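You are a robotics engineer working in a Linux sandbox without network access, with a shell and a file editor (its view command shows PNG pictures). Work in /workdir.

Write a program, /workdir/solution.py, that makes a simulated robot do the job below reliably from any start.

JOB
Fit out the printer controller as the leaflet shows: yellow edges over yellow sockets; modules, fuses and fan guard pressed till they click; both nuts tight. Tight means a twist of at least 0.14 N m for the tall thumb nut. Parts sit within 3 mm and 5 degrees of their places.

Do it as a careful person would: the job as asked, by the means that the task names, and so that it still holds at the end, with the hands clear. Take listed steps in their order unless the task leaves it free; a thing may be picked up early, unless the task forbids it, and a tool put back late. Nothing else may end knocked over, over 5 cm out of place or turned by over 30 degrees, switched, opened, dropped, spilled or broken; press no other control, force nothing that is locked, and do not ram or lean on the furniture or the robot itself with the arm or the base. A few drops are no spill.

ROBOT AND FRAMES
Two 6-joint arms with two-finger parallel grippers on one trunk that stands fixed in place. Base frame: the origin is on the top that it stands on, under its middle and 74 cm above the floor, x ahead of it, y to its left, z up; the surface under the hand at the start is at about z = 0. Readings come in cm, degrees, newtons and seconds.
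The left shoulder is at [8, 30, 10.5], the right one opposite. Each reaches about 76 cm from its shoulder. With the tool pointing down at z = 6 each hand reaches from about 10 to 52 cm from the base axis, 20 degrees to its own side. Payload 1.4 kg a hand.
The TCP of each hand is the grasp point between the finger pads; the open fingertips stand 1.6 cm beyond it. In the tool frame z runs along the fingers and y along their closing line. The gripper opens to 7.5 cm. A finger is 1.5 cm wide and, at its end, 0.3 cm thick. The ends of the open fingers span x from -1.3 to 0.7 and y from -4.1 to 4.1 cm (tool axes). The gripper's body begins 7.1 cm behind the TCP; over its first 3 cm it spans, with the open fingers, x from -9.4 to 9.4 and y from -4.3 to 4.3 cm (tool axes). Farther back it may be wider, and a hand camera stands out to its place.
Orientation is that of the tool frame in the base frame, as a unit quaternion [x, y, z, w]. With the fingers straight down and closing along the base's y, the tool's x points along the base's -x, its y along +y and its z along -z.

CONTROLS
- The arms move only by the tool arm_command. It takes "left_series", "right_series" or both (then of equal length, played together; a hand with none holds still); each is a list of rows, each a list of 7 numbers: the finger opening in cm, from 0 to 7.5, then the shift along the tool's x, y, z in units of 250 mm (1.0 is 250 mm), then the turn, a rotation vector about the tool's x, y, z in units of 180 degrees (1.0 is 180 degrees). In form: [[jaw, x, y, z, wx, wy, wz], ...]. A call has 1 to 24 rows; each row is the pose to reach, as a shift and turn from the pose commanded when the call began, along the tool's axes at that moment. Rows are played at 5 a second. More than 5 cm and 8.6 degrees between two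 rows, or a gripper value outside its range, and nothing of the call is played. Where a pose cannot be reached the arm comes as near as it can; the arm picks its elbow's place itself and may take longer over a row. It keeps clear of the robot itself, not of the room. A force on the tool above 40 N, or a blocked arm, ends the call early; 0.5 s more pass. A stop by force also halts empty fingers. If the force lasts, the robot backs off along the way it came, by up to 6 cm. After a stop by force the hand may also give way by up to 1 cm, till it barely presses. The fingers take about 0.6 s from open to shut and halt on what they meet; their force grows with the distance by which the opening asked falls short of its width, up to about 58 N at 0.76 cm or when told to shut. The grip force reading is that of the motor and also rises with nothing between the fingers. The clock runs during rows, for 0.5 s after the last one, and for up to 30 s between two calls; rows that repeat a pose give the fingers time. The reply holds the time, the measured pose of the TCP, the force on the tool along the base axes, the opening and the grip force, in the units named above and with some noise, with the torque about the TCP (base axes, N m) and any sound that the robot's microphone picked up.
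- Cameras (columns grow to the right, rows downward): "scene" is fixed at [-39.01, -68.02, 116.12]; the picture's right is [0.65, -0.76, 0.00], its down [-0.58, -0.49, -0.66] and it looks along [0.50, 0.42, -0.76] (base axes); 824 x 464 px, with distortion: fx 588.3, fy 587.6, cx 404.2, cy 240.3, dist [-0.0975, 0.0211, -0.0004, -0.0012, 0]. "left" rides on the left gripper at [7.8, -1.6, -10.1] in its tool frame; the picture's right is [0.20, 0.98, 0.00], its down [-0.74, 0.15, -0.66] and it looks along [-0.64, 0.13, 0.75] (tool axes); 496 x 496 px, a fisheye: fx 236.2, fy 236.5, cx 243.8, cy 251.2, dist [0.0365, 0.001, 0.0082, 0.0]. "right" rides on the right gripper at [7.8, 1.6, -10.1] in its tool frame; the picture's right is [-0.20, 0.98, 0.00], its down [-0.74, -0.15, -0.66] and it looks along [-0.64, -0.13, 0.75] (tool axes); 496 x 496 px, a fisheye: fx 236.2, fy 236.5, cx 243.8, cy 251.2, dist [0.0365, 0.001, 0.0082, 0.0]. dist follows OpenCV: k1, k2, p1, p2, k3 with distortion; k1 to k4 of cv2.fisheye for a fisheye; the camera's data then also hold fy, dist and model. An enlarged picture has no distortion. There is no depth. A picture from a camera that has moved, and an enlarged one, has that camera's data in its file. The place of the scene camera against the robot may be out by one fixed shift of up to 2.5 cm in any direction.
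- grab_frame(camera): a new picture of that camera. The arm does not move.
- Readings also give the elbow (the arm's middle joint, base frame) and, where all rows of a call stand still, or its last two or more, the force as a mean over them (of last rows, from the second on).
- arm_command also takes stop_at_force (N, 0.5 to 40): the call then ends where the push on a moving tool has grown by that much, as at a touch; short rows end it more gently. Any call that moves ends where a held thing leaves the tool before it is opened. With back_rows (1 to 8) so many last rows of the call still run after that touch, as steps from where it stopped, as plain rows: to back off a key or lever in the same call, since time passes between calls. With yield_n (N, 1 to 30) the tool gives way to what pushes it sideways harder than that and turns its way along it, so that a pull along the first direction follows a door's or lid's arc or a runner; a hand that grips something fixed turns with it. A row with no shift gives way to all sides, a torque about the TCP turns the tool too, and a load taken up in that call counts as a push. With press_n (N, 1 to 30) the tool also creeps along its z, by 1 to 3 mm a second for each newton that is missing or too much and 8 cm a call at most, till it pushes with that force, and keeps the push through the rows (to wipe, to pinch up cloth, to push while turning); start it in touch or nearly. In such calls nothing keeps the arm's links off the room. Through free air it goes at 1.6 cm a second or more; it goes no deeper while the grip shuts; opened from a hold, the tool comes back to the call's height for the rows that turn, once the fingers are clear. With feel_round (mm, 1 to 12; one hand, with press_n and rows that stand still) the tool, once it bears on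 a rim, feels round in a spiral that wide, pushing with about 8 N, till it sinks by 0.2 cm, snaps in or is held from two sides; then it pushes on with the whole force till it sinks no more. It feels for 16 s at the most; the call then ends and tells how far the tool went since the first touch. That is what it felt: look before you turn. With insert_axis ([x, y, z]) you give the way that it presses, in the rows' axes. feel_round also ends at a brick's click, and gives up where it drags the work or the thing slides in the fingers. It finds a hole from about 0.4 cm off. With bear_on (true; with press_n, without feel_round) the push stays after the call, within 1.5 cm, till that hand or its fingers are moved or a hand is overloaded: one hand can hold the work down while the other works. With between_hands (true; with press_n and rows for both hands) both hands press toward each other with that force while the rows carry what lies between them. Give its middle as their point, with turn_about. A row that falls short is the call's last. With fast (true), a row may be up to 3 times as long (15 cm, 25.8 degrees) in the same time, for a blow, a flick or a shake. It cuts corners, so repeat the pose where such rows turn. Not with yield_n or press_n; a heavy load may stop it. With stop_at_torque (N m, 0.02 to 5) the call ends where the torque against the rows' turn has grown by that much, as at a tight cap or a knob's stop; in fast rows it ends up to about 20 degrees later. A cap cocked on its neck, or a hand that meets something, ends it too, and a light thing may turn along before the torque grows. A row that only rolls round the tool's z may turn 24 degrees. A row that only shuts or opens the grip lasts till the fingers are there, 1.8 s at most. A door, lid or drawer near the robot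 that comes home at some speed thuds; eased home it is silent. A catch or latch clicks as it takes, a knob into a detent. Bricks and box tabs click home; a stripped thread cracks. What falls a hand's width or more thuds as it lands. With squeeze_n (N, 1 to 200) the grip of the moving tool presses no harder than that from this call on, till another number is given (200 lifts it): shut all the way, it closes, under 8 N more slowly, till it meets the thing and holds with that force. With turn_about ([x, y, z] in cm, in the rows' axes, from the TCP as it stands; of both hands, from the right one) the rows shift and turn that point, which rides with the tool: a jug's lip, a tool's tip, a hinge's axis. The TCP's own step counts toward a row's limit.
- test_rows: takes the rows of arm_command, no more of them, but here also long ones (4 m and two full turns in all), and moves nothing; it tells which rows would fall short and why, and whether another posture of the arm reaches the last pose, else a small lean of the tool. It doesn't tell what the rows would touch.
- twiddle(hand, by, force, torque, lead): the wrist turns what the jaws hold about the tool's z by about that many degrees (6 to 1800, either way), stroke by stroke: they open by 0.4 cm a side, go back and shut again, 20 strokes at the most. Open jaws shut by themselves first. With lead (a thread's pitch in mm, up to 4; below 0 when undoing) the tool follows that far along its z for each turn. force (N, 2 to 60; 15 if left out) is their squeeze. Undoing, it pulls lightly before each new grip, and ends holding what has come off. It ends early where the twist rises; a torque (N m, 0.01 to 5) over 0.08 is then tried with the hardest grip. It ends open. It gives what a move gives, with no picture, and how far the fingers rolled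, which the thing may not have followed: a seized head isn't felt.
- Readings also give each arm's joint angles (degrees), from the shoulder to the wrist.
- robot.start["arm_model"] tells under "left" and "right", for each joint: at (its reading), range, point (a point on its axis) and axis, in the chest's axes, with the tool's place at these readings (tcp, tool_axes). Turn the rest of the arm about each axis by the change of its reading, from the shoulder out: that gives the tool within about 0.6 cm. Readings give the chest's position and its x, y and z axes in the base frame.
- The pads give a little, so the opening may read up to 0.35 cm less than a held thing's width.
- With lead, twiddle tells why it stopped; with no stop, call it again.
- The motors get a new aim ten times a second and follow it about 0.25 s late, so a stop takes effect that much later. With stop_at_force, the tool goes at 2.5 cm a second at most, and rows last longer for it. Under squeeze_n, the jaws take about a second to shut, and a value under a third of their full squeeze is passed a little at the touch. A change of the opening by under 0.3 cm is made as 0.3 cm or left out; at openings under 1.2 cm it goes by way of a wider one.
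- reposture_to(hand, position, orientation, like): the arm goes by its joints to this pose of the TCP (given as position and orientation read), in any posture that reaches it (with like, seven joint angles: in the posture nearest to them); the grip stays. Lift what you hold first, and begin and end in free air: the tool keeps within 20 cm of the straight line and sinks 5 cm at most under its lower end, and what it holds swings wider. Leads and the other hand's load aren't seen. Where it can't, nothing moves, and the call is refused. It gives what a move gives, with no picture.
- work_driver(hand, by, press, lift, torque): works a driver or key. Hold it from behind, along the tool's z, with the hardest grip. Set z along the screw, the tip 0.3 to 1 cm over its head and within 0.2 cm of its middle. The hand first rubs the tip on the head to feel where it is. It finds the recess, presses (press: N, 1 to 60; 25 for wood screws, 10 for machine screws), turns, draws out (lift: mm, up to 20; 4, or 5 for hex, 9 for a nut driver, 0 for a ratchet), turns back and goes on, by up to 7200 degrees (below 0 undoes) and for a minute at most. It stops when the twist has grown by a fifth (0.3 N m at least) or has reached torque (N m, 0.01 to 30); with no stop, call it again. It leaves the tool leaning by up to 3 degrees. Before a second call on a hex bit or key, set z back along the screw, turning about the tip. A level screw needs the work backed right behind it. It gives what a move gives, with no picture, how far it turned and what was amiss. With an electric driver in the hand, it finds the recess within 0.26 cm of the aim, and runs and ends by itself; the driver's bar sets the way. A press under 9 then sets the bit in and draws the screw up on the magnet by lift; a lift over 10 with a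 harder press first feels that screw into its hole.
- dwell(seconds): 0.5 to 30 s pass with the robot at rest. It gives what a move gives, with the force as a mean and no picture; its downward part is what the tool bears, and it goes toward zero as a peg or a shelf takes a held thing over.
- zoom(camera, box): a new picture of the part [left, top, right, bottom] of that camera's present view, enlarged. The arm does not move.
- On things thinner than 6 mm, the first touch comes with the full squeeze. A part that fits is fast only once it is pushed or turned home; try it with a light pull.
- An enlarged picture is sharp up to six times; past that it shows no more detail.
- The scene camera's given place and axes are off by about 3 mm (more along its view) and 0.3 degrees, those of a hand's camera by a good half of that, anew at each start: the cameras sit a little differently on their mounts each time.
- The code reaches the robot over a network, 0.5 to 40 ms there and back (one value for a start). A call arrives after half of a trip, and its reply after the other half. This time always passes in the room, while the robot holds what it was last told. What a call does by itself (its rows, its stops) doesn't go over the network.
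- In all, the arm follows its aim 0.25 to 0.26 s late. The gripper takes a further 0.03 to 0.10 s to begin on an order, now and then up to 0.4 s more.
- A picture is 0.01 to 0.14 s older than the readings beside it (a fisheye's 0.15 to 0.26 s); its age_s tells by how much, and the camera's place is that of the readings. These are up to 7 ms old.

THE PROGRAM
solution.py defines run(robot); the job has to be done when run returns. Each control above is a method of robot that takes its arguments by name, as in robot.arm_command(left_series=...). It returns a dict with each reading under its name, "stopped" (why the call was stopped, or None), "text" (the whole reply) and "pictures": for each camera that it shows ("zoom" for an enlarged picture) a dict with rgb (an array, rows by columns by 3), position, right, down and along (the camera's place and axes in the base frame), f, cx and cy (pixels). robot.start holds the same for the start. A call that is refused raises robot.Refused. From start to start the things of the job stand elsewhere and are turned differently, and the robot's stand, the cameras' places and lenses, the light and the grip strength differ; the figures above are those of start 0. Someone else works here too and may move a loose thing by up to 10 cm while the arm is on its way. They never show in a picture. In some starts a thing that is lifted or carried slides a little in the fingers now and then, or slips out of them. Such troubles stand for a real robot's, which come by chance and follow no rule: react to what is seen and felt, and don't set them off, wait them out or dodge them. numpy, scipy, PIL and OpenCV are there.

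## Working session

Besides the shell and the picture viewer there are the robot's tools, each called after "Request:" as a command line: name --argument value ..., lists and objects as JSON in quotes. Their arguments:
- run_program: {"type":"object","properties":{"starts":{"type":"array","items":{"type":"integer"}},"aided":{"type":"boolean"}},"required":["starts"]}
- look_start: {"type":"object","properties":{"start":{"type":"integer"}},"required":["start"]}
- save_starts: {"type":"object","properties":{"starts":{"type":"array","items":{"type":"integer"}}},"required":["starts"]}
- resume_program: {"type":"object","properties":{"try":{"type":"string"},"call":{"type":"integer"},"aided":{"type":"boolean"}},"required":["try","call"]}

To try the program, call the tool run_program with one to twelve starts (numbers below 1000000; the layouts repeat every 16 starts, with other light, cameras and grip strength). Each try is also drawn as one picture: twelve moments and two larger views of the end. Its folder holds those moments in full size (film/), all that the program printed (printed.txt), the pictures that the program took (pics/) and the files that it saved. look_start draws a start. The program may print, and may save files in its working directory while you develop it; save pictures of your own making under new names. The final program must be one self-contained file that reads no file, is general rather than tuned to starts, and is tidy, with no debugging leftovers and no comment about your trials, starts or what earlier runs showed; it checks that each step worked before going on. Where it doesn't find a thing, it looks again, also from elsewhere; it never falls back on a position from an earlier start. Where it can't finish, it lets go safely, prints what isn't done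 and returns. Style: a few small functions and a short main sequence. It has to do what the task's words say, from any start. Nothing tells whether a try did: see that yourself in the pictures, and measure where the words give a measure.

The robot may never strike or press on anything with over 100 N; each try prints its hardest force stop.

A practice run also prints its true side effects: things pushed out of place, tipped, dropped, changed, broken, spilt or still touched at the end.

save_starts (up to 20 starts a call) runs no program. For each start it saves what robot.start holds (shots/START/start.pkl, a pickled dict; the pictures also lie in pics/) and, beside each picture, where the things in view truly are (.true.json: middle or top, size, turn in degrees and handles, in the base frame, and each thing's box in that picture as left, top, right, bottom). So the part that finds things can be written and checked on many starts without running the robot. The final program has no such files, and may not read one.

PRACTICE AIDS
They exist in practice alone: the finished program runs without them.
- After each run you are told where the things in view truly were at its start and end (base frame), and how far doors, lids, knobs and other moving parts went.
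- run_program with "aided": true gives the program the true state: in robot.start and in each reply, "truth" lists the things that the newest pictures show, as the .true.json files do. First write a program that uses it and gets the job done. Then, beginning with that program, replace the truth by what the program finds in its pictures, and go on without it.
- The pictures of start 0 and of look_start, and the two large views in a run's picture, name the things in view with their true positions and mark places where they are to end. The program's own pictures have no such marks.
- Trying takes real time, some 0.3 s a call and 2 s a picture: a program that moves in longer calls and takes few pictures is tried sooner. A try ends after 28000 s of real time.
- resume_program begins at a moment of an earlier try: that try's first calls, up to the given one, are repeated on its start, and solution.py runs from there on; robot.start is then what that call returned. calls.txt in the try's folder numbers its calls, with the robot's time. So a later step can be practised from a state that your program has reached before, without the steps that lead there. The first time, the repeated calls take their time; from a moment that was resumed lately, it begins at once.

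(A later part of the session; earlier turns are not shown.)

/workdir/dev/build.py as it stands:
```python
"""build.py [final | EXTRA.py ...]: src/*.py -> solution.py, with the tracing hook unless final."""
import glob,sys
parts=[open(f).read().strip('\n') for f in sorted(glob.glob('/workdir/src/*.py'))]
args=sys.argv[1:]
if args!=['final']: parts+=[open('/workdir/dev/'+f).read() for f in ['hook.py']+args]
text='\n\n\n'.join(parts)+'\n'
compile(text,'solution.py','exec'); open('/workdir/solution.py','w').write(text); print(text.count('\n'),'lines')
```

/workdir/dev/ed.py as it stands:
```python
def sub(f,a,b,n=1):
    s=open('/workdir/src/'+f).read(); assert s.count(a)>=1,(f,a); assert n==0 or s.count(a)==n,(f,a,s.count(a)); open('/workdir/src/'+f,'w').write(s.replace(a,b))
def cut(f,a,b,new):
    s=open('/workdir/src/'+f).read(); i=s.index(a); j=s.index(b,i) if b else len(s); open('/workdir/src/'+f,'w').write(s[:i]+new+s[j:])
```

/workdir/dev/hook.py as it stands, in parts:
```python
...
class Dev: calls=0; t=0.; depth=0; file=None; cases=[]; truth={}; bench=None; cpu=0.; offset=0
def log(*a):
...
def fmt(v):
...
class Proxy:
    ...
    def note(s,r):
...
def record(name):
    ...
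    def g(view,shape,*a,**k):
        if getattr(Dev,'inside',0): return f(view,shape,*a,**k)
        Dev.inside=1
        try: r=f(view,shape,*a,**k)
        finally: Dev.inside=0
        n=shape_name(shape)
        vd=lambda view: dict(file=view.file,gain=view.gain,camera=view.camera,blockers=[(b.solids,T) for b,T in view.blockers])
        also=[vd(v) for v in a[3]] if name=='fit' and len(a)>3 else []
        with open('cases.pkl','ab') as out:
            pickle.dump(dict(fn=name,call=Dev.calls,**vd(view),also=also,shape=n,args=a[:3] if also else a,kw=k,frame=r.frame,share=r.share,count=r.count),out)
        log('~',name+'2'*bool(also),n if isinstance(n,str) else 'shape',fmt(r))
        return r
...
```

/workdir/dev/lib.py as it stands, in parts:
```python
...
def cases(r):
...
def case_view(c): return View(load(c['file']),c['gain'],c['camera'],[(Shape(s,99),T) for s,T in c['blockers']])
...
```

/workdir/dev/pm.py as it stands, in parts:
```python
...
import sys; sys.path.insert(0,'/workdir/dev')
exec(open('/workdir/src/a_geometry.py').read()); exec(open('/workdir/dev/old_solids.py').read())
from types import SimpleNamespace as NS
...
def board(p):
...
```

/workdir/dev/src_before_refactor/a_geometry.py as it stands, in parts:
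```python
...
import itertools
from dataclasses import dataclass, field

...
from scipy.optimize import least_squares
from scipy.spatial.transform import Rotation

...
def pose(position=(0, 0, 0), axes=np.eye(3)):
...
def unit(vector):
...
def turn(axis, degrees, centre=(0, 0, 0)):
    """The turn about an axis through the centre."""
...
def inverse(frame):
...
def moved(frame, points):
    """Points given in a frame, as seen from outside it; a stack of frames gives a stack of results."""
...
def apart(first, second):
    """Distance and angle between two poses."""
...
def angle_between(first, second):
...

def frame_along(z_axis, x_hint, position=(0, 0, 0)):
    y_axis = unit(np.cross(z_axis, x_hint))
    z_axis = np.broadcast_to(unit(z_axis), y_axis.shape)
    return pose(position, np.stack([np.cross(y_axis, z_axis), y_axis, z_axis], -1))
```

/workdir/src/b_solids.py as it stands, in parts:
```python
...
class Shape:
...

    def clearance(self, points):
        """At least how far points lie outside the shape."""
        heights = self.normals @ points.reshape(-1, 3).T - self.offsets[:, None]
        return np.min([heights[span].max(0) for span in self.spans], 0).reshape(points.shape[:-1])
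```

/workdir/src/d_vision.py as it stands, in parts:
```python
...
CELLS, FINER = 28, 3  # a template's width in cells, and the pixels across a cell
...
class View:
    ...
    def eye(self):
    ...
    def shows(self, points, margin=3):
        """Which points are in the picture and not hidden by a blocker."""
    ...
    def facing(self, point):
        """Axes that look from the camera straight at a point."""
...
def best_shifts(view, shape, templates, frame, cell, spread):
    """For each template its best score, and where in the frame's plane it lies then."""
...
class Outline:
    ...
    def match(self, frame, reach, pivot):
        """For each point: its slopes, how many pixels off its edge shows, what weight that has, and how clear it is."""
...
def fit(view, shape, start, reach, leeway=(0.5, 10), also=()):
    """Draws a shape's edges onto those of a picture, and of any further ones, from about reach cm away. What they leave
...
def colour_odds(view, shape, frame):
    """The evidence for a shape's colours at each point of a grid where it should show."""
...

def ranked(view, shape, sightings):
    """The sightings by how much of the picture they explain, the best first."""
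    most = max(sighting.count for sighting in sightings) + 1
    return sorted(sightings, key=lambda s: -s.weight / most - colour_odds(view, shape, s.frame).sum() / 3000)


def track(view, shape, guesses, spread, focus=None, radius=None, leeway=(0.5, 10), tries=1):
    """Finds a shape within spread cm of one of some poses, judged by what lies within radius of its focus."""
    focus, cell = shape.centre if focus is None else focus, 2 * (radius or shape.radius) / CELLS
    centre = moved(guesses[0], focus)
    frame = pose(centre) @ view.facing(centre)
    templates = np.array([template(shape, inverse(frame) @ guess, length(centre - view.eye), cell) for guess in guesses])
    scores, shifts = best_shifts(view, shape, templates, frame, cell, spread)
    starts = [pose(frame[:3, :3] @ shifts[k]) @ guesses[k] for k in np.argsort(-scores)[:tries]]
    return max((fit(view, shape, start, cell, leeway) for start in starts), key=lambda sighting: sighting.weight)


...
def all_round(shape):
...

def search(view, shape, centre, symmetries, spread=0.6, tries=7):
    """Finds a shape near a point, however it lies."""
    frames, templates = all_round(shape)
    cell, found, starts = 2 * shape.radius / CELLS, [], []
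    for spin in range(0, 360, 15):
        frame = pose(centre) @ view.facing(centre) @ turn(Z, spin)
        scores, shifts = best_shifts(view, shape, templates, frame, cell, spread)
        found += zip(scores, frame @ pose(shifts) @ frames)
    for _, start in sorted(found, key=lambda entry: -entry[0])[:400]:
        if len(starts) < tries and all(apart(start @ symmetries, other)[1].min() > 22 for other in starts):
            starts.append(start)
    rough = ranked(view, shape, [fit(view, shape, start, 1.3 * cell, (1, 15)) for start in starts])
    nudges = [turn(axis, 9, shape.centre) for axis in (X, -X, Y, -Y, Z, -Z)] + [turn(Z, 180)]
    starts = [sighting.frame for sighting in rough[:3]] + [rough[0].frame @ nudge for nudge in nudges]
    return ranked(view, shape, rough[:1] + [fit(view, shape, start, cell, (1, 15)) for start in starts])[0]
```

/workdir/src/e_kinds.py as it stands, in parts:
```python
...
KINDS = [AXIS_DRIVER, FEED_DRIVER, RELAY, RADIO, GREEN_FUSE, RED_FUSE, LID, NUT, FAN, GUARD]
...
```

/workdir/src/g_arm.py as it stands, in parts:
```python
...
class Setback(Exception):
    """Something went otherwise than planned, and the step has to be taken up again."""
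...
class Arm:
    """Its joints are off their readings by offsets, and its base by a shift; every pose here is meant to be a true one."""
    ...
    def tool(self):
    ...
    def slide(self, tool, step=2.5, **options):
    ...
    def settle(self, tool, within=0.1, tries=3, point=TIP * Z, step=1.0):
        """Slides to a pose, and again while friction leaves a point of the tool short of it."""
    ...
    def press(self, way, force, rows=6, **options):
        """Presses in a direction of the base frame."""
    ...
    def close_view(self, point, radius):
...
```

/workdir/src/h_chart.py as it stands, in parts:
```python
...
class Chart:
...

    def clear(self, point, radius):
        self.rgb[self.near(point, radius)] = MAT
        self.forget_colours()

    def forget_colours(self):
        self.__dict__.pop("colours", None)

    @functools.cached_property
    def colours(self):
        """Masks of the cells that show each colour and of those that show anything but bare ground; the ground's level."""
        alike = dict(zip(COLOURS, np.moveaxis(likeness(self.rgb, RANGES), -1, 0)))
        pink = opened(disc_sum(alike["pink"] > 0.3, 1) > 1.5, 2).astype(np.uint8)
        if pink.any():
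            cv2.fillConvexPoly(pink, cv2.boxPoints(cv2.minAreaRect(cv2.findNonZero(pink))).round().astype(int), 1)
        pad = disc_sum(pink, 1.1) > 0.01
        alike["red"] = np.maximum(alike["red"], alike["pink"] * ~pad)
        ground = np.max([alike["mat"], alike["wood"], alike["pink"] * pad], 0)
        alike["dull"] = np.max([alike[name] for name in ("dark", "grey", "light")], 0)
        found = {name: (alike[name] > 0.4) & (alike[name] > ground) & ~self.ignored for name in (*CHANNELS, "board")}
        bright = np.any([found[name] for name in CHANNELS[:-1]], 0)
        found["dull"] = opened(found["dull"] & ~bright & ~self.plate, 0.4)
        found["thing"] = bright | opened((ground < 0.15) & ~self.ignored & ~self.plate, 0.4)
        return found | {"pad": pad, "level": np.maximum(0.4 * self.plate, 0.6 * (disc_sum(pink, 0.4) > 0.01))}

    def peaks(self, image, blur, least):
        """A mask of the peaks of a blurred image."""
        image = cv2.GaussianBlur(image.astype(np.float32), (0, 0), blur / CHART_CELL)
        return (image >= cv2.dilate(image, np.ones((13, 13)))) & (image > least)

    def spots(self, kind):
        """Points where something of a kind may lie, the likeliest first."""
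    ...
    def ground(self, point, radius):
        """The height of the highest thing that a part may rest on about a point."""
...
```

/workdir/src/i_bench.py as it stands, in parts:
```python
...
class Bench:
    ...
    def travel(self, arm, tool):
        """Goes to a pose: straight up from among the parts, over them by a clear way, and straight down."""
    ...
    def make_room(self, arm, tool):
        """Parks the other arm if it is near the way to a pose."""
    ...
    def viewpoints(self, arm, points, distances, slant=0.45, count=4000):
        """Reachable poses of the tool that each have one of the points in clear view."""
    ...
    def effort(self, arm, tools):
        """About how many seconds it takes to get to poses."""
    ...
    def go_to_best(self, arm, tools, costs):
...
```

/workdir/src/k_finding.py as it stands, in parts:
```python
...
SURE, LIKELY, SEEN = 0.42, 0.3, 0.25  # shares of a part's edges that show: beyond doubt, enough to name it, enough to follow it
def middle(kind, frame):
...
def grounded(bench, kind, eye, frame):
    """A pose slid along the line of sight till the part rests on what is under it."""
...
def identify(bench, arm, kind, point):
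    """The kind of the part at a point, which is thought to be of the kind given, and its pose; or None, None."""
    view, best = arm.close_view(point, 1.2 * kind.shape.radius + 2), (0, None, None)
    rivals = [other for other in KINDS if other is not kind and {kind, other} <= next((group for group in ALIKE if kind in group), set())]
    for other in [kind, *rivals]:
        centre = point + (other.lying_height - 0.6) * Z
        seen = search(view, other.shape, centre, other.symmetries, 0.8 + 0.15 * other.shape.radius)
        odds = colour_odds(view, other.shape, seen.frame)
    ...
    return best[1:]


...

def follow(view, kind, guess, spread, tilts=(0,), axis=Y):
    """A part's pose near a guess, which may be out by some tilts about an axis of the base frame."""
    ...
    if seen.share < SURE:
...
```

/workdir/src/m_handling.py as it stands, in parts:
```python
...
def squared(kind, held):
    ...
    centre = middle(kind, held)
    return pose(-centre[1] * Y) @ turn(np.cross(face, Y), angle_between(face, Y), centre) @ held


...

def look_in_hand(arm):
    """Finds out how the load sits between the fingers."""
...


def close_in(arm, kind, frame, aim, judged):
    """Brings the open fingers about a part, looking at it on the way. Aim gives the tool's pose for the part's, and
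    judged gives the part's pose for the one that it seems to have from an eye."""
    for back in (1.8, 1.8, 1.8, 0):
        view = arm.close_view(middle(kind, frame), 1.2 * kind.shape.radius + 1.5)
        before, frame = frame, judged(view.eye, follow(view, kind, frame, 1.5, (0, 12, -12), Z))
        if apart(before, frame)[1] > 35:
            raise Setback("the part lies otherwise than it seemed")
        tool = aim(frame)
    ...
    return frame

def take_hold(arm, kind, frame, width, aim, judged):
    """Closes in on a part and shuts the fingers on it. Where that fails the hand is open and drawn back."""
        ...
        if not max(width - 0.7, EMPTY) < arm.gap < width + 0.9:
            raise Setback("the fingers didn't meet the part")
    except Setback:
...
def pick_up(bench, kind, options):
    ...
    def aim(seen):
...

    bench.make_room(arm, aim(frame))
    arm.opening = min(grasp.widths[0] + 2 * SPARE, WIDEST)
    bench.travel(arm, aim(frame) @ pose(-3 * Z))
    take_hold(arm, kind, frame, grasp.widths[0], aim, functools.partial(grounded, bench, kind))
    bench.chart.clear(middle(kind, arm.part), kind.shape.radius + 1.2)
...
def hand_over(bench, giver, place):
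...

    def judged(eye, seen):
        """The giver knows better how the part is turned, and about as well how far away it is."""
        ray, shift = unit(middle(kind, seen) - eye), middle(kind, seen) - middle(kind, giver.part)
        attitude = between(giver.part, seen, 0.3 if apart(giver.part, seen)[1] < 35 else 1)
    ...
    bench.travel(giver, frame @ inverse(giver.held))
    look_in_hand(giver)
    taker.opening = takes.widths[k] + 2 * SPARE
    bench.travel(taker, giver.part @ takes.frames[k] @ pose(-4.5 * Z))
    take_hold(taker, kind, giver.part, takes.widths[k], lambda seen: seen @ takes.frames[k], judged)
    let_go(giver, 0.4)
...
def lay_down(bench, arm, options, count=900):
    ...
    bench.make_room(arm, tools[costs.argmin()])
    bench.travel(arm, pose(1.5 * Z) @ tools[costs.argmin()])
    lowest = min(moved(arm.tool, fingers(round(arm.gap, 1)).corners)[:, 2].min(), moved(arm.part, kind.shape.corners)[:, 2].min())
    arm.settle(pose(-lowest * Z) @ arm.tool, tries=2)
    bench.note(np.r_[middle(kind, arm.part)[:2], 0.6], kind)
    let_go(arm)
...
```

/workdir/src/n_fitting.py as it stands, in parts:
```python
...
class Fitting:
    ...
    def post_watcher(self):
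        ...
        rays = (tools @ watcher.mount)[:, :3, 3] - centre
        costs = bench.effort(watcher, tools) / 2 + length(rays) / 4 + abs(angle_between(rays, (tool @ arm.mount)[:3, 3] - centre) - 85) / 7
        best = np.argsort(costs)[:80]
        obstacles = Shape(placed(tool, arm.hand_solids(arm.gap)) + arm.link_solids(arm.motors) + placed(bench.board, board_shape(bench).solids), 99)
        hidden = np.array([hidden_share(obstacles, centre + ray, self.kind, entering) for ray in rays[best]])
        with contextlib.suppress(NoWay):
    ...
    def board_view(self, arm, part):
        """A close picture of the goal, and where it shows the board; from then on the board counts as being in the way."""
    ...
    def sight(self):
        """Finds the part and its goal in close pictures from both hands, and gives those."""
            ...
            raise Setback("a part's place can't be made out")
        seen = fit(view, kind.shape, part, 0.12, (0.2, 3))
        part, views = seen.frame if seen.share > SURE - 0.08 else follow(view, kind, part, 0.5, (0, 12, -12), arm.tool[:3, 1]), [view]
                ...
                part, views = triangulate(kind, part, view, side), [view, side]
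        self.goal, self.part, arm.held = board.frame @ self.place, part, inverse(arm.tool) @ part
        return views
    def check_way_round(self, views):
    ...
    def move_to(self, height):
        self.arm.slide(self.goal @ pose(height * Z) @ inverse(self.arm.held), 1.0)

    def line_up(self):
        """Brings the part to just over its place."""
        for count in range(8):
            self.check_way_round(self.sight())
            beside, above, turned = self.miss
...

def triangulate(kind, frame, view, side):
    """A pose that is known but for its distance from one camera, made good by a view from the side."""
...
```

```bash
cd /workdir; dev/lg 019_start3 53 349 '~|^[0-9]+ [lr] [0-9]+ j|= (find|inspect|close_in|pick_up)|^[0-9]+ (find|close_in|pick_up|look_in|identify|park)' 150 | head -110
```

```text
53 STEP 0
53 fetch axis driver (2.60, 5.40, 1.53) 
53 pick_up axis driver 
53 find axis driver
53 inspect left axis driver [34.25 15. .6 ]
54 l 14 j7.50 g7.50 f0 p [34.93 14.7 11.43] F [-2 2 -1] 
55 identify left axis driver [34.25 15. .6 ]
56 = identify (axis driver, [35.36 16.45 .83 z(-.63 -.76 -.18)])
57 l 17 j3.43 g3.46 f0 p [34.58 15.64 5.31] F [0 0 1] 
57 take_hold left axis driver [35.36 16.45 .83 z(-.63 -.76 -.18)] 2.03 
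57 close_in left axis driver [35.36 16.45 .83 z(-.63 -.76 -.18)] 
59 l 6 j3.43 g3.46 f0 p [34.49 15.92 3.93] F [ 1 -1 0] 
61 l 7 j3.43 g3.46 f0 p [34.66 16.05 2.25] F [ 0 -1 1] 
62 l 6 j3.43 g3.46 f0 p [34.59 15.97 2.27] F [1 0 0] 
63 l 2 j.00 g1.92 f56 p [34.65 15.99 2.26] F [0 0 1] 
64 l 7 j.00 g1.92 f56 p [34.46 16.16 5.17] F [ 0 0 -2] 
64 look_in_hand left
65 hand_over left (2.60, 5.40, 1.53)
66 l 13 j.00 g1.92 f56 p [19.79 -3.35 16.1 ] F [ 0 -2 1] 
66 look_in_hand left
68 r 21 j2.47 g2.45 f0 p [ 32.02 -21.04 20. ] F [2 0 1] 
69 r 21 j2.47 g2.45 f0 p [15.77 -9.06 17.38] F [ 0 -1 -1] 
69 take_hold right axis driver [20.02 -4.63 14.95 z(-.90 -.36 .26)] 1.07 
69 close_in right axis driver [20.02 -4.63 14.95 z(-.90 -.36 .26)] 
71 r 7 j2.47 g2.45 f0 p [17.48 -7.43 16.49] F [-2 -1 1] 
73 r 7 j2.47 g2.45 f0 p [18.46 -6.05 15.61] F [-2 1 1] 
74 r 6 j2.47 g2.45 f0 p [18.58 -6.14 15.7 ] F [-1 1 0] 
75 r 2 j.00 g.96 f56 p [18.62 -6.17 15.74] F [-2 0 1] 
76 l 2 j3.02 g3.02 f0 p [19.8 -3.36 16.16] F [ 0 1 -1] 
77 l 8 j3.02 g3.02 f0 p [19.95 -.58 20.5 ] F [ 1 -1 0] 
77 = hand_over True
77 look_in_hand right
78 = fetch (right, [36.81 5.39 1.53 z(.00 .00 1.00)])
78 carry_out 
78 park left
79 l 16 j3.02 g3.02 f0 p [27.67 39.51 21.52] F [1 1 2] 
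80 r 15 j.00 g.94 f56 p [27.26 -4.39 23.32] F [-2 -2 -1] 
81 r 15 j.00 g.94 f57 p [36.17 4.7 6.6 ] F [-2 -2 -1] 
81 post_watcher 
82 l 13 j3.02 g3.02 f0 p [34.58 24.55 16.71] F [-1 -1 -1] 
83 l 13 j3.02 g3.02 f0 p [38.72 19.14 13.89] F [-1 0 0] 
85 miss [.05 .06 2.03] [-1.4 -.5 .4] views 2 held [.54 .02 3.11 z(-.42 -.00 -.91)]
86 r 7 j.00 g.94 f56 p [35.93 4.42 5.05] F [ 0 1 -1] 
88 miss [-.27 -.3 .37] [-1.3 .5 0. ] views 2 held [.54 .01 3.13 z(-.42 .00 -.91)]
89 r 6 j.00 g.94 f56 p [36.23 4.77 5.7 ] F [2 3 0] 
91 miss [.06 .2 1.07] [ .8 -.3 -0. ] views 2 held [.54 .02 3.14 z(-.42 -.00 -.91)]
92 r 6 j.00 g.94 f56 p [36.18 4.86 5.7 ] F [-1 -2 0] 
94 miss [.1 .25 1.16] [ .8 -.4 -.1] views 2 held [.55 .03 3.11 z(-.42 -.00 -.91)]
95 r 6 j.00 g.94 f56 p [36. 4.73 5.54] F [-2 -4 -1] 
97 miss [-.07 .03 .97] [.2 .2 0. ] views 2 held [.54 .02 3.13 z(-.42 -.00 -.91)]
97 press_home 
98 r 6 {'press_n': 4} j.00 g.94 f56 p [35.82 4.44 5.13] F [-1 0 5] 
100 miss [-.28 -.24 .61] [-.6 .3 .1] views 2 held [.55 .02 3.11 z(-.42 .00 -.91)]
100 = press_home False
101 r 6 j.00 g.94 f56 p [35.99 4.67 6.06] F [ 0 -1 -1] 
103 miss [-.11 -.01 1.43] [-0. -.1 .2] views 2 held [.54 .02 3.14 z(-.42 -.00 -.91)]
104 r 6 j.00 g.94 f56 p [36.08 4.63 5.44] F [1 1 0] 
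106 miss [-.07 .01 .89] [-.1 -.4 -0. ] views 2 held [.55 .02 3.14 z(-.41 -.00 -.91)]
106 press_home 
107 r 6 {'press_n': 4} j.00 g.94 f56 p [36.08 4.62 4.59] F [0 1 9] 
109 miss [-.01 -.01 .1 ] [-.2 -.7 -0. ] views 2 held [.55 .02 3.14 z(-.41 -.00 -.91)]
110 r 6 {'press_n': 16} j.00 g.94 f56 p [36.14 4.59 4.42] F [-2 0 16] 
111 r 6 {'press_n': 28} j.00 g.94 f56 p [35.96 4.46 3.89] F [-5 -2 27] heard: snap
112 r 8 {'press_n': 1} j.00 g.94 f56 p [36.17 4.66 4.53] F [-2 -3 0] 
114 miss [-.01 -0. .02] [-.3 .3 -.1] views 2 held [.55 .00 3.12 z(-.42 .01 -.91)]
114 = press_home True
115 r 2 j1.74 g1.74 f0 p [36.2 4.67 4.46] F [-3 -3 0] 
116 r 7 j1.74 g1.74 f0 p [34.69 4.58 7.08] F [ 1 1 -1] 
118 miss [ 0. 0. -0.] [-0. -.3 -.1] views 2 held [.29 .15 5.88 z(-.41 -.00 -.91)]
118 DONE 0
118 STEP 7
118 fetch green fuse (-3.60, -5.60, 1.53) 
118 pick_up green fuse 
118 find green fuse
118 inspect left green fuse [20. 6. .6]
118 park right
119 r 18 j1.74 g1.74 f0 p [ 27.27 -39.47 21.53] F [-2 1 0] 
120 l 13 j3.02 g3.02 f0 p [25.16 12.47 12.46] F [2 0 0] 
121 identify left green fuse [19.75 6. .6 ]
122 = identify (green fuse, [20.42 5.33 .38 z(-.61 .79 .03)])
123 l 12 j3.30 g3.33 f0 p [20.44 8.84 10.05] F [-2 2 0] 
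124 l 12 j3.30 g3.33 f0 p [20.12 6.27 5.01] F [1 0 1] 
124 take_hold left green fuse [20.42 5.33 .38 z(-.61 .79 .03)] 1.90 
124 close_in left green fuse [20.42 5.33 .38 z(-.61 .79 .03)] 
126 l 6 j3.30 g3.33 f0 p [20.47 6.15 3.44] F [-1 0 0] 
128 l 7 j3.30 g3.33 f0 p [20.35 6.42 1.75] F [-1 0 6] 
129 l 6 j3.30 g3.31 f0 p [20.39 6.43 1.77] F [ 0 -2 4] 
130 l 2 j.00 g1.78 f56 p [20.43 6.45 1.76] F [ 2 -2 7] 
131 l 7 j.00 g1.78 f56 p [20.43 6.42 4.61] F [ 0 0 -1] 
131 look_in_hand left
132 hand_over left (-3.60, -5.60, 1.53)
133 l 13 j.00 g1.78 f56 p [27.88 7.6 9.6 ] F [ 1 -1 1] 
134 l 12 j.00 g1.78 f56 p [33.71 12.44 11.47] F [3 0 1] 
134 look_in_hand left
136 r 18 j1.90 g1.74 f0 p [31.31 6.01 11.79] F [0 0 1] 
136 take_hold right green fuse [34.41 12.18 10.10 z(-.42 -.82 .39)] .50 
136 close_in right green fuse [34.41 12.18 10.10 z(-.42 -.82 .39)] 
138 r 7 j1.90 g1.74 f0 p [32.61 8.47 11.59] F [-2 -2 -1] 
140 r 6 j1.90 g1.74 f0 p [33.12 8.37 11.38] F [-3 -1 1] 
142 r 7 j1.90 g1.74 f0 p [33.45 9.61 10.2 ] F [-2 -4 0] 
143 r 6 j1.90 g1.74 f0 p [33.78 9.51 10.39] F [ 1 1 -2] 
144 r 2 j.00 g.42 f56 p [33.85 9.69 10.7 ] F [0 2 0] 
145 l 2 j2.88 g2.86 f0 p [33.95 12.45 11.56] F [0 0 0] 
146 l 8 j2.88 g2.86 f0 p [32.04 15.15 15.53] F [1 0 0] 
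146 = hand_over True
146 look_in_hand right
147 = fetch (right, [30.66 -5.64 1.53 z(.00 .00 1.00)])
147 carry_out 
147 park left
148 l 17 j2.88 g2.86 f0 p [27.42 39.41 21.55] F [ 0 -1 -2] 
```

```bash
cd /workdir; cat > dev/lg <<'EOF'
#!/usr/bin/env python
"""lg RUN from to [level 0..3 | regex to keep] [width]"""
import sys,re
run,a,b=sys.argv[1],int(sys.argv[2]),int(sys.argv[3]); lv=sys.argv[4] if len(sys.argv)>4 else '1'; w=int(sys.argv[5]) if len(sys.argv)>5 else 130
keep={'0':r'STEP|SETBACK|REFUSED|stopped|Error|^\d+ (lay_down|chart_anew|note_)|heard: (?!snap)'}
keep['1']=keep['0']+r'|miss|= identify|^\d+ (inspect|hand_over|screw)|heard|feel|torque'
keep['2']=r'^\d+ (?!= (find|inspect|close_in|pick_up|fetch|hand_over)|find|close_in|pick_up|look_in|identify|park|~|fetch|carry)'
keep['3']=r'^\d+ (?!= (find|inspect|pick_up|fetch|hand_over)|find|close_in|pick_up|identify|park|fetch|carry)'
last=''
for l in open('/workdir/runs/%s/log.txt'%run):
    m=re.match(r'\s*(\d+)\s+[\d.]+\s+(.*)',l)
    if not m or not a<=int(m[1])<=b: continue
    l=m[1]+' '+m[2]
    for x,y in ((r' +',' '),(r'\b0\.(\d)',r'.\1'),(r' x\([^)]*\)',''),(r' cpu [\d.]+',''),('; the commanded pose is now.*',''),(' share ',' '),(r'\. arm ',''),(r' n \d+>','>'),(' jaw ',' j'),(' gap ',' g'),(' grip ',' f'),(r"['{}:]",''),('axis driver','drv'),('thumb nut','nut'),(r'\[ ','['),(r' \]',']'),(' views ',' v')): l=re.sub(x,y,l)
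    if lv in '01': l=re.sub(' held .*| z\\(.*','',l)
    if re.search(keep.get(lv,lv).replace('heard:','heard'),l) and l!=last: print(l[:w].rstrip()); last=l
EOF
dev/lg 019_start3 147 349 1
```

```text
152 miss [.13 .04 2.28] [-.7 -2.5 .4] v2
154 SETBACK the part is out of sight
154 note_losses
156 SETBACK the part is out of sight
156 note_losses
158 SETBACK the part is out of sight
158 note_losses
166 miss [.01 .06 2.61] [-.2 .1 -.1] v2
169 miss [-.14 -.07 1.26] [-3.2 4.8 2.2] v2
169 SETBACK the arm cant make a move
169 note_losses
171 hand_over right (-3.60, -5.60, 1.53)
171 lay_down right
177 inspect right green fuse [15.35 -2.07 .6]
180 = identify (green fuse, [17.14 -2.50 1.56
190 SETBACK the fingers didnt meet the part
190 note_losses
190 inspect right green fuse [17.34 -3.21 1.17]
193 = identify (None, None)
193 inspect left green fuse [53. 29.25 .6]
197 = identify (None, None)
197 inspect right green fuse [50.25 -9.75 .6]
201 = identify (None, None)
201 inspect right green fuse [17.75 -15.25 .6]
204 = identify (None, None)
204 inspect left green fuse [18.75 17.75 .6]
208 = identify (None, None)
208 inspect left green fuse [29.75 42.75 .6]
211 = identify (None, None)
211 inspect right green fuse [20.5 -35. .6]
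214 = identify (None, None)
214 inspect left green fuse [24.75 12. .6]
217 = identify (None, None)
217 inspect right green fuse [34. -42. .6]
220 = identify (None, None)
220 chart_anew
246 inspect right green fuse [17.25 -3.5 .6]
249 = identify (None, None)
249 inspect right green fuse [50.5 -9.5 .6]
252 = identify (None, None)
252 inspect left green fuse [18.75 17.75 .6]
256 = identify (None, None)
256 inspect left green fuse [53. 29.25 .6]
260 = identify (None, None)
260 inspect right green fuse [18.25 -15. .6]
264 = identify (None, None)
264 inspect right green fuse [20.25 -34. .6]
267 = identify (None, None)
267 inspect left green fuse [30. 42.25 .6]
270 = identify (None, None)
270 inspect left green fuse [25.25 11.25 .6]
274 = identify (None, None)
274 inspect left green fuse [48.25 14.25 .6]
277 = identify (None, None)
277 chart_anew
301 inspect right green fuse [17.25 -3.75 .6]
304 = identify (None, None)
304 inspect left green fuse [27.75 31.75 .6]
307 = identify (None, None)
307 inspect right green fuse [50.5 -9.75 .6]
311 = identify (None, None)
311 inspect left green fuse [52.75 29.25 .6]
315 = identify (None, None)
315 inspect left green fuse [53. 40.75 .6]
318 = identify (None, None)
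318 inspect right green fuse [17.75 -15. .6]
321 = identify (None, None)
321 inspect right green fuse [20. -34.25 .6]
324 = identify (None, None)
324 inspect right green fuse [64.5 -20.75 .6]
324 SETBACK nowhere to look from
324 inspect left green fuse [29.75 42. .6]
327 = identify (None, None)
327 chart_anew
347 note_losses
```

```bash
cd /workdir; dev/lg 019_start3 150 160 3 120 | head -30; cd dev; python cs.py 250 4 019_start3:132:1.5 019_start3:141:1.5 019_start3:147:1.5 019_start3:151 019_start3:152 019_start3:154 019_start3:165 019_start3:166 019_start3:168 019_start3:169 019_start3:180:2 019_start3:193:2
```

```text
150 l 16 j2.88 g2.86 f0 p [27.67 11.37 14.22] F [0 0 0]
151 ~ track shape <[34.11 -.02 .13 z(.01 -.01 1.00)] .61>
151 ~ fit green fuse <[30.54 -5.52 3.62 z(-.00 -.01 1.00)] .49>
152 ~ track shape <[33.99 -.06 -.12 z(.00 .00 1.00)] .56>
152 ~ track green fuse <[30.57 -5.92 3.79 z(.05 -.02 1.00)] .43>
152 ~ fit2 green fuse <[30.46 -5.71 3.93 z(.05 -.02 1.00)] .43>
152 ~ fit2 green fuse <[30.47 -5.72 3.94 z(.03 -.01 1.00)] .38>
152 miss [.13 .04 2.28] [-.7 -2.5 .4] v2 held [-.46 .01 2.91 z(.01 .00 -1.00)]
153 r 7 j.00 g.42 f56 p [30.95 -6.15 5.36] F [2 2 0]
154 ~ track shape <[34.10 .10 .19 z(-.00 -.00 1.00)] .59>
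154 ~ fit green fuse <[30.58 -5.41 2.70 z(.01 -.02 1.00)] .30>
154 ~ track green fuse <[30.72 -5.81 2.30 z(-.09 .03 1.00)] .27>
154 ~ search green fuse <[30.20 -5.97 5.04 z(.19 -.31 -.93)] .18>
154 SETBACK the part is out of sight
154 note_losses
155 r 2 j.00 g.42 f56 p [30.95 -6.16 5.36] F [2 3 0]
155 look_in_hand right
156 ~ track green fuse <[30.74 -5.57 2.32 z(-.11 -.35 .93)] .28>
156 ~ search green fuse <[30.80 -5.54 3.74 z(.04 -.91 -.42)] .22>
156 SETBACK the part is out of sight
156 note_losses
157 r 2 j.00 g.42 f56 p [30.94 -6.16 5.36] F [1 1 0]
157 look_in_hand right
158 ~ track green fuse <[30.73 -5.58 2.32 z(-.11 -.35 .93)] .28>
158 ~ search green fuse <[30.80 -5.54 3.74 z(.04 -.91 -.41)] .22>
158 SETBACK the part is out of sight
158 note_losses
159 r 2 j.00 g.42 f56 p [30.94 -6.16 5.36] F [2 1 1]
159 look_in_hand right
160 ~ track green fuse <[30.64 -5.41 2.20 z(-.06 -.47 .88)] .61>
```

View /workdir/pics/m.png

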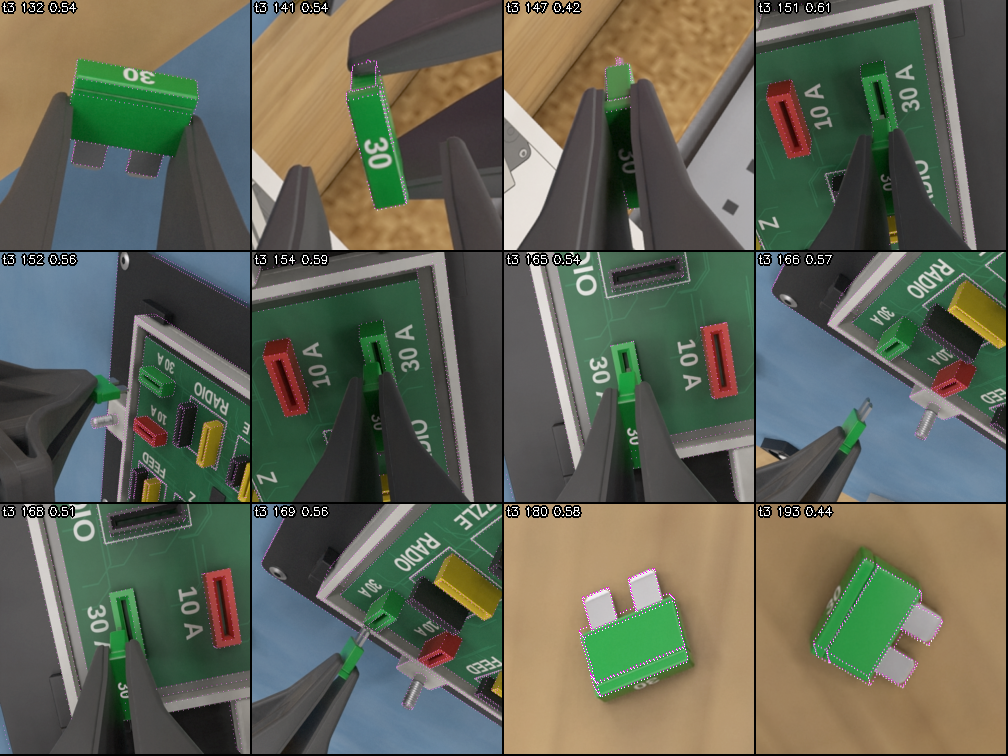

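```bash
cd /workdir; dev/lg 019_start3 169 193 3 130; dev/lg 019_start3 249 249 3; dev/lg 019_start3 304 304 3
```

```text
169 ~ track shape <[34.07 -.13 -.10 z(-.00 .00 1.00)] .56>
169 ~ track green fuse <[30.21 -5.52 3.09 z(-.00 -.04 1.00)] .20>
169 ~ fit2 green fuse <[30.45 -5.56 2.51 z(.14 .03 .99)] .16>
169 ~ fit2 green fuse <[30.52 -5.61 2.86 z(.10 .05 .99)] .19>
169 miss [-.14 -.07 1.26] [-3.2 4.8 2.2] v2 held [.13 .08 2.78 z(.49 .17 -.85)]
169 SETBACK the arm cant make a move
169 note_losses
170 r 2 j.00 g.42 f56 p [29.98 -7.02 4.91] F [-2 -2 3]
170 look_in_hand right
171 ~ track green fuse <[30.65 -5.51 3.99 z(.04 -.01 1.00)] .66>
171 hand_over right (-3.60, -5.60, 1.53)
171 lay_down right
172 l 19 j2.88 g2.86 f0 p [27.61 39.47 21.44] F [-2 0 -1]
173 r 14 j.00 g.42 f56 p [16.38 -4.92 3.15] F [0 -5 10]
174 r 7 j.00 g.42 f56 p [16.15 -4.09 2.96] F [3 -10 21]
175 r 7 j.00 g.42 f56 p [16.09 -3.89 2.84] F [2 -6 23]
176 r 2 j2.12 g2.11 f0 p [16.59 -4.4 1.81] F [0 -3 13]
177 r 7 j2.12 g2.11 f0 p [18.17 -5.98 3.39] F [-1 1 -1]
177 inspect right green fuse [15.35 -2.07 .6]
178 r 11 j2.12 g2.11 f0 p [20.06 -9.56 11.43] F [-2 -1 -1]
180 ~ search green fuse <[16.71 -2.26 .08 z(.20 -.76 -.62)] .58>
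180 = identify (green fuse, [17.14 -2.50 1.56 z(.20 -.76 -.62)])
181 r 18 j3.30 g3.31 f0 p [16.5 -9.83 10.] F [-1 -2 -1]
182 r 17 j3.30 g3.31 f0 p [18.35 -4.69 5.16] F [0 1 2]
182 take_hold right green fuse [17.14 -2.50 1.56 z(.20 -.76 -.62)] 1.90
183 ~ track green fuse <[17.03 -2.19 .61 z(.44 -.86 -.25)] .44>
184 r 9 j3.30 g3.31 f0 p [17.48 -2.81 3.72] F [0 -2 0]
185 ~ track green fuse <[16.95 -2.31 .45 z(.45 -.89 -.03)] .63>
186 r 7 j3.30 g3.30 f0 p [17.45 -2.21 2.35] F [-3 7 16]
187 r 4 press_n 1 j3.30 g3.31 f0 p [17.41 -2.34 2.56] F [0 -3 1]
187 = close_in [16.95 -2.30 .41 z(.45 -.89 -.03)]
188 r 2 j.00 g.00 f42 p [17.38 -2.38 2.6] F [0 -3 0]
189 r 2 j3.30 g3.30 f0 p [17.43 -2.4 2.62] F [-1 -2 -1]
190 r 7 j3.30 g3.30 f0 p [16.68 -.87 6.35] F [0 -4 0]
190 SETBACK the fingers didnt meet the part
190 note_losses
190 inspect right green fuse [17.34 -3.21 1.17]
191 r 13 j3.30 g3.30 f0 p [18.71 -3.28 10.85] F [1 2 1]
193 ~ search green fuse <[17.17 -1.94 -.10 z(.56 -.65 -.51)] .44>
193 = identify (None, None)
193 inspect left green fuse [53. 29.25 .6]
249 ~ search green fuse <[17.05 -1.84 -.50 z(.58 -.62 -.52)] .46>
249 = identify (None, None)
249 inspect right green fuse [50.5 -9.5 .6]
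304 ~ search green fuse <[16.82 -1.97 -.28 z(.44 -.39 -.81)] .52>
304 = identify (None, None)
304 inspect left green fuse [27.75 31.75 .6]
```

```bash
cd /workdir/dev; python - <<'EOF'
from ed import *
sub('a_geometry.py','from scipy.spatial.transform','from scipy.spatial import ConvexHull\nfrom scipy.spatial.transform')
sub('a_geometry.py','from dataclasses import dataclass, field','from dataclasses import dataclass')
sub('a_geometry.py','''def frame_along(''','''def turn_onto(first, second, centre):
    """The least turn about a centre that takes one direction to another."""
    return turn(np.cross(first, second), angle_between(first, second), centre)


def frame_along(''')
sub('b_solids.py','''    def clearance(self, points):''','''    @functools.cached_property
    def undersides(self):
        """The directions that can point down while the shape lies on level ground."""
        planes = ConvexHull(self.corners).equations
        feet = self.centre - planes[:, :3] * (planes[:, :3] @ self.centre + planes[:, 3])[:, None]
        return planes[(feet @ planes[:, :3].T + planes[:, 3]).max(1) < 0.03, :3]

    def tilt(self, frames):
        """How many degrees poses are from lying on level ground."""
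        return angle_between(self.undersides, -frames[..., None, 2, :3]).min(-1)

    def laid_level(self, frame):
        downs = self.undersides @ frame[:3, :3].T
        return turn_onto(downs[downs[:, 2].argmin()], -Z, moved(frame, self.centre)) @ frame

    def clearance(self, points):''')
cut('d_vision.py','def ranked(','def track(','''def ranked(view, shape, sightings, lying=False):
    """The sightings by how much of the picture they explain, the best first. A lying thing is seldom tilted."""
    most = max(sighting.count for sighting in sightings) + 1
    return sorted(sightings, key=lambda s: lying * shape.tilt(s.frame) / 300 - s.weight / most - colour_odds(view, shape, s.frame).sum() / 3000)


''')
cut('d_vision.py','def search(',None,'''def search(view, shape, centre, symmetries, spread=0.6, lying=False, tries=7):
    """Finds a shape near a point, however it is turned; if it is lying, only in ways in which it can."""
    frames, templates = all_round(shape)
    cell, found, starts = 2 * shape.radius / CELLS, [], []
    for spin in range(0, 360, 15):
        frame = pose(centre) @ view.facing(centre) @ turn(Z, spin)
        among = lying * shape.tilt(frame @ frames) < 35
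        scores, shifts = best_shifts(view, shape, templates[among], frame, cell, spread)
        found += zip(scores, frame @ pose(shifts) @ frames[among])
    for _, start in sorted(found, key=lambda entry: -entry[0])[:400]:
        start = shape.laid_level(start) if lying and len(starts) % 3 < 2 else start
        if len(starts) < tries and all(apart(start @ symmetries, other)[1].min() > 22 for other in starts):
            starts.append(start)
    rough = ranked(view, shape, [fit(view, shape, start, 1.3 * cell, (1, 15)) for start in starts], lying)
    nudges = [turn(axis, 9, shape.centre) for axis in (X, -X, Y, -Y, Z, -Z)] + [turn(Z, 180)]
    starts = [sighting.frame for sighting in rough[:3]] + [rough[0].frame @ nudge for nudge in nudges] + [shape.laid_level(rough[0].frame)] * lying
    return ranked(view, shape, rough[:1] + [fit(view, shape, start, cell, (1, 15)) for start in starts], lying)[0]
''')
sub('k_finding.py','0.8 + 0.15 * other.shape.radius)','0.8 + 0.15 * other.shape.radius, True)')
cut('k_finding.py','def follow(',None,'''def tilted(kind, frame, axis, step, count):
    """A pose, and the same turned about its middle by up to so many steps either way."""
    return turn(axis, step * np.array(sorted(range(-count, count + 1), key=abs)), middle(kind, frame)) @ frame


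def follow(view, kind, guesses, spread, lying=False):
    """A part's pose near the first of some guesses."""
    shape, guess = kind.shape, guesses[0]
    seen = track(view, shape, guesses, spread, tries=3)
    if lying and shape.tilt(seen.frame) > 8:
        seen = ranked(view, shape, [seen, fit(view, shape, shape.laid_level(seen.frame), 0.15)], True)[0]
    if seen.share < SURE:
        seen = ranked(view, shape, [seen, search(view, shape, middle(kind, guess), kind.symmetries, spread, lying)], lying)[0]
    if kind.ways_round == 1:
        turned = fit(view, shape, seen.frame @ turn(Z, 180, shape.centre * (0, 1, 0)), 0.1)
        seen = turned if turned.share > seen.share + 0.06 else seen
    if seen.share < SEEN or colour_odds(view, shape, seen.frame).mean() < 0.15:
        raise Setback("a part is out of sight")
    return like(kind, seen.frame, guess)


def like(kind, frame, guess):
    """Of the poses in which a part looks the same as in one, the nearest to a guess."""
    likes = frame @ kind.likenesses
    return likes[apart(likes, guess)[1].argmin()]
''')
sub('m_handling.py','turn(np.cross(face, Y), angle_between(face, Y), centre)','turn_onto(face, Y, centre)')
cut('m_handling.py','def look_in_hand','def close_in','''def look_in_hand(bench, arm):
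    """Finds out how the load sits between the fingers, if need be before another background. What is edge-on between
    them can't be judged from there, and what can't be seen is taken to be as it was."""
    kind = arm.load
    for _ in range(3 * (arm.gap > 0.6)):
        view = arm.close_view(middle(kind, arm.part), 1.2 * kind.shape.radius + 0.6)
        try:
            arm.held = inverse(arm.tool) @ follow(view, kind, tilted(kind, arm.part, arm.tool[:3, 1], 14, 2), 0.7)
            return
        except Setback:
            tools = bench.viewpoints(arm, arm.tool[:3, 3] * (1, 1, 0), (24, 36))
            bench.go_to_best(arm, tools, abs(bench.effort(arm, tools) - 1.5))


''')
sub('m_handling.py','def close_in(arm, kind, frame, aim, judged):','def close_in(arm, kind, frame, aim, locate):')
sub('m_handling.py','''    judged gives the part's pose for the one that it seems to have from an eye."""''','''    locate gives the part's pose from a picture and a guess."""''')
sub('m_handling.py','judged(view.eye, follow(view, kind, frame, 1.5, (0, 12, -12), Z))','locate(view, frame)')
sub('m_handling.py','width, aim, judged):','width, aim, locate):')
sub('m_handling.py','close_in(arm, kind, frame, aim, judged)','close_in(arm, kind, frame, aim, locate)')
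sub('m_handling.py','''    bench.make_room(arm, aim(frame))
''','''    def locate(view, guess):
        return grounded(bench, kind, view.eye, follow(view, kind, tilted(kind, guess, Z, 12, 1), 1.5, True))

    bench.make_room(arm, aim(frame))
''')
sub('m_handling.py','aim, functools.partial(grounded, bench, kind))','aim, locate)')
sub('m_handling.py','''    def judged(eye, seen):
        """The giver knows better how the part is turned, and about as well how far away it is."""
        ray, shift = unit(middle(kind, seen) - eye), ''','''    def locate(view, guess):
        """The giver knows better how the part is turned, and about as well how far away it is."""
        seen = follow(view, kind, tilted(kind, guess, giver.tool[:3, 1], 12, 1), 1.2)
        ray, shift = unit(middle(kind, seen) - view.eye), ''')
sub('m_handling.py','takes.frames[k], judged)','takes.frames[k], locate)')
sub('m_handling.py','look_in_hand(giver)','look_in_hand(bench, giver)')
sub('m_handling.py','        look_in_hand(arm)','        look_in_hand(bench, arm)')
cut('m_handling.py','    bench.travel(arm, pose(1.5 * Z) @ tools[costs.argmin()])','    bench.note(np.r_','''    bench.travel(arm, pose(1.8 * Z) @ tools[costs.argmin()])
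    arm.press(-Z, 2, 12)
''')
sub('m_handling.py','"the part lies otherwise','"a part lies otherwise')
sub('m_handling.py',"didn't meet the part","didn't meet a part")
cut('n_fitting.py','        seen = fit(view, kind.shape, part, 0.12','        self.goal, self.part, arm.held','''        views = [view]
        if self.watching:
            side, board_too = self.board_view(arm.other, part)
            if board_too.share > SEEN:
                side.camera, side.blockers[-1] = board.frame @ inverse(board_too.frame) @ side.camera, view.blockers[-1]
                views.append(side)
        seen = fit(view, kind.shape, part, 0.12, (0.2, 3), views[1:])
        if seen.share < SURE or views[1:]:
            seen = max([seen, *triangulated(kind, tilted(kind, part, arm.tool[:3, 1], 12, 2), views)], key=lambda sighting: sighting.weight)
        if seen.share < SEEN:
            raise Setback("a part is out of sight")
        part = like(kind, seen.frame, part)
''')
cut('n_fitting.py','def triangulate(',None,'''def triangulated(kind, guesses, views):
    """Sightings in all views together. Each starts from what one view shows, at the distance that the other shows."""
    frames = [track(view, kind.shape, guesses, 0.8, leeway=(0.3, 5)).frame for view in views]
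    for frame, view, other_frame, other in zip(frames, views, frames[::-1], views[::-1]):
        ray, crossing = unit(middle(kind, frame) - view.eye), unit(middle(kind, other_frame) - other.eye)
        across = ray - crossing * (ray @ crossing)
        further = (middle(kind, other_frame) - middle(kind, frame)) @ across / (across @ across + 1e-3)
        yield fit(views[0], kind.shape, pose(further * ray) @ frame, 0.1, (0.3, 3), views[1:])
''')
sub('n_fitting.py','''centre) - 85) / 7
''','''centre) - 85) / 7
        faces = 1 / self.kind.shape.sizes
        costs -= 8 * abs(unit(rays) @ entering[:3, :3]) @ unit(faces)
''')
sub('n_fitting.py','''        self.arm.slide(self.goal @ pose(height * Z) @ inverse(self.arm.held), 1.0)
''','''        self.arm.settle(self.goal @ pose(height * Z) @ inverse(self.arm.held), 0.07, 3, self.arm.held[:3, 3])
''')
sub('n_fitting.py','''        for count in range(8):
            self.check_way_round(self.sight())''','''        for count in range(8):
            self.check_way_round(self.sight())''')
EOF
cat >> r_full.py <<'EOF'
_play=Arm.play
def _logged_play(s,postures,**k):
    m0,l0=s.motors.copy(),s.lead.copy(); _play(s,postures,**k)
    with open('moves.pkl','ab') as f: pickle.dump(dict(side=s.side,m0=m0,l0=l0,path=np.array(postures),m1=s.motors.copy(),call=Dev.calls,force=s.force),f)
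Arm.play=_logged_play
EOF
sed -i "s/also=\[vd(v) for v in a\[3\]\] if name=='fit' and len(a)>3 else \[\]/also=[vd(v) for v in a[3]] if name=='fit' and len(a)>3 else []/" hook.py
cat > t9.py <<'EOF'
from lib import *
for k in KINDS: u=k.shape.undersides; print(k.name,np.unique(u.round(1)+0.,axis=0)[:9].tolist(),len(u))
for c in cases('019_start3'):
    if c['fn']=='search' and c['call'] in (122,180,193,249,304,56) and c['shape'] in('green fuse','axis driver'):
        t=time.time(); k=next(k for k in KINDS if k.name==c['shape']); r=search(case_view(c),k.shape,*c['args'],True); print(c['call'],fmt(r),'%.1f'%(time.time()-t),k.shape.tilt(r.frame))
EOF
OMP_NUM_THREADS=1 python t9.py
```

```text
axis driver [[-1.0, 0.0, 0.1], [-1.0, 0.0, 0.2], [0.0, -1.0, 0.0], [0.0, -1.0, 0.2], [0.0, 0.0, -1.0], [0.0, 0.0, 1.0], [0.0, 1.0, 0.0], [0.0, 1.0, 0.1], [0.0, 1.0, 0.2]] 28
feed driver [[-1.0, 0.0, 0.1], [-1.0, 0.0, 0.2], [0.0, -1.0, 0.0], [0.0, -1.0, 0.2], [0.0, 0.0, -1.0], [0.0, 0.0, 1.0], [0.0, 1.0, 0.0], [0.0, 1.0, 0.1], [0.0, 1.0, 0.2]] 28
relay [[-1.0, 0.0, -0.3], [-1.0, 0.0, 0.0], [0.0, -1.0, -0.3], [0.0, -1.0, 0.0], [0.0, 0.0, -1.0], [0.0, 0.0, 1.0], [0.0, 1.0, -0.3], [0.0, 1.0, 0.0], [1.0, 0.0, -0.3]] 26
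radio [[-0.9, 0.0, -0.4], [-0.8, 0.0, 0.5], [0.0, -1.0, -0.2], [0.0, -1.0, 0.0], [0.0, -0.7, 0.7], [0.0, 0.0, -1.0], [0.0, 0.0, 1.0], [0.0, 1.0, -0.2], [0.0, 1.0, 0.0]] 26
green fuse [[-1.0, 0.0, -0.1], [0.0, -1.0, 0.0], [0.0, -0.9, -0.3], [0.0, 0.0, -1.0], [0.0, 0.0, 1.0], [0.0, 0.9, -0.3], [0.0, 1.0, 0.0], [1.0, 0.0, -0.1]] 20
red fuse [[-1.0, 0.0, -0.1], [0.0, -1.0, 0.0], [0.0, -0.9, -0.3], [0.0, 0.0, -1.0], [0.0, 0.0, 1.0], [0.0, 0.9, -0.3], [0.0, 1.0, 0.0], [1.0, 0.0, -0.1]] 20
lid [[-1.0, 0.0, 0.0], [-0.6, 0.0, 0.8], [0.0, 0.0, -1.0], [0.0, 0.0, 1.0], [0.6, 0.0, 0.8], [1.0, 0.0, 0.0]] 32
thumb nut [[-1.0, -0.3, 0.0], [-1.0, -0.1, 0.0], [-1.0, 0.1, 0.0], [-1.0, 0.3, 0.0], [-0.9, -0.5, 0.0], [-0.9, 0.5, 0.0], [-0.8, -0.6, 0.0], [-0.8, 0.6, 0.0], [-0.6, -0.8, 0.0]] 172
fan [[-1.0, 0.0, 0.0], [-0.7, -0.7, 0.0], [-0.7, 0.7, 0.0], [0.0, -1.0, 0.0], [0.0, 0.0, -1.0], [0.0, 0.0, 1.0], [0.0, 1.0, 0.0], [0.7, -0.7, 0.0], [0.7, 0.7, 0.0]] 172
fan guard [[-1.0, 0.0, 0.0], [-0.7, -0.7, 0.0], [-0.7, 0.7, 0.0], [0.0, -1.0, 0.0], [0.0, 0.0, -1.0], [0.0, 0.0, 1.0], [0.0, 1.0, 0.0], [0.7, -0.7, 0.0], [0.7, 0.7, 0.0]] 140
56 <[35.38 16.45 0.79 z(-0.63 -0.76 -0.18) x(-0.77 0.64 -0.01)] share 0.60 n 760> 1.5 0.31323094763323106
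122 <[20.51 5.37 0.64 z(-0.61 0.79 0.03) x(0.05 0.07 -1.00)] share 0.59 n 314> 0.8 5.0445710457627335
180 <[16.64 -2.28 -0.29 z(0.45 -0.88 0.14) x(0.03 -0.14 -0.99)] share 0.60 n 261> 0.7 4.70330305398605
193 <[17.15 -2.08 0.11 z(0.44 -0.90 0.02) x(0.03 -0.01 -1.00)] share 0.50 n 261> 0.6 2.787557294106764
249 <[16.99 -2.09 -0.10 z(0.44 -0.90 0.06) x(0.05 -0.04 -1.00)] share 0.51 n 261> 0.7 1.7792501757386316
304 <[16.85 -2.04 -0.27 z(0.43 -0.90 0.06) x(-0.06 0.04 1.00)] share 0.49 n 259> 0.7 2.353842994185284
```

```bash
cd /workdir; python dev/build.py r_full.py
```

```text
2110 lines
```

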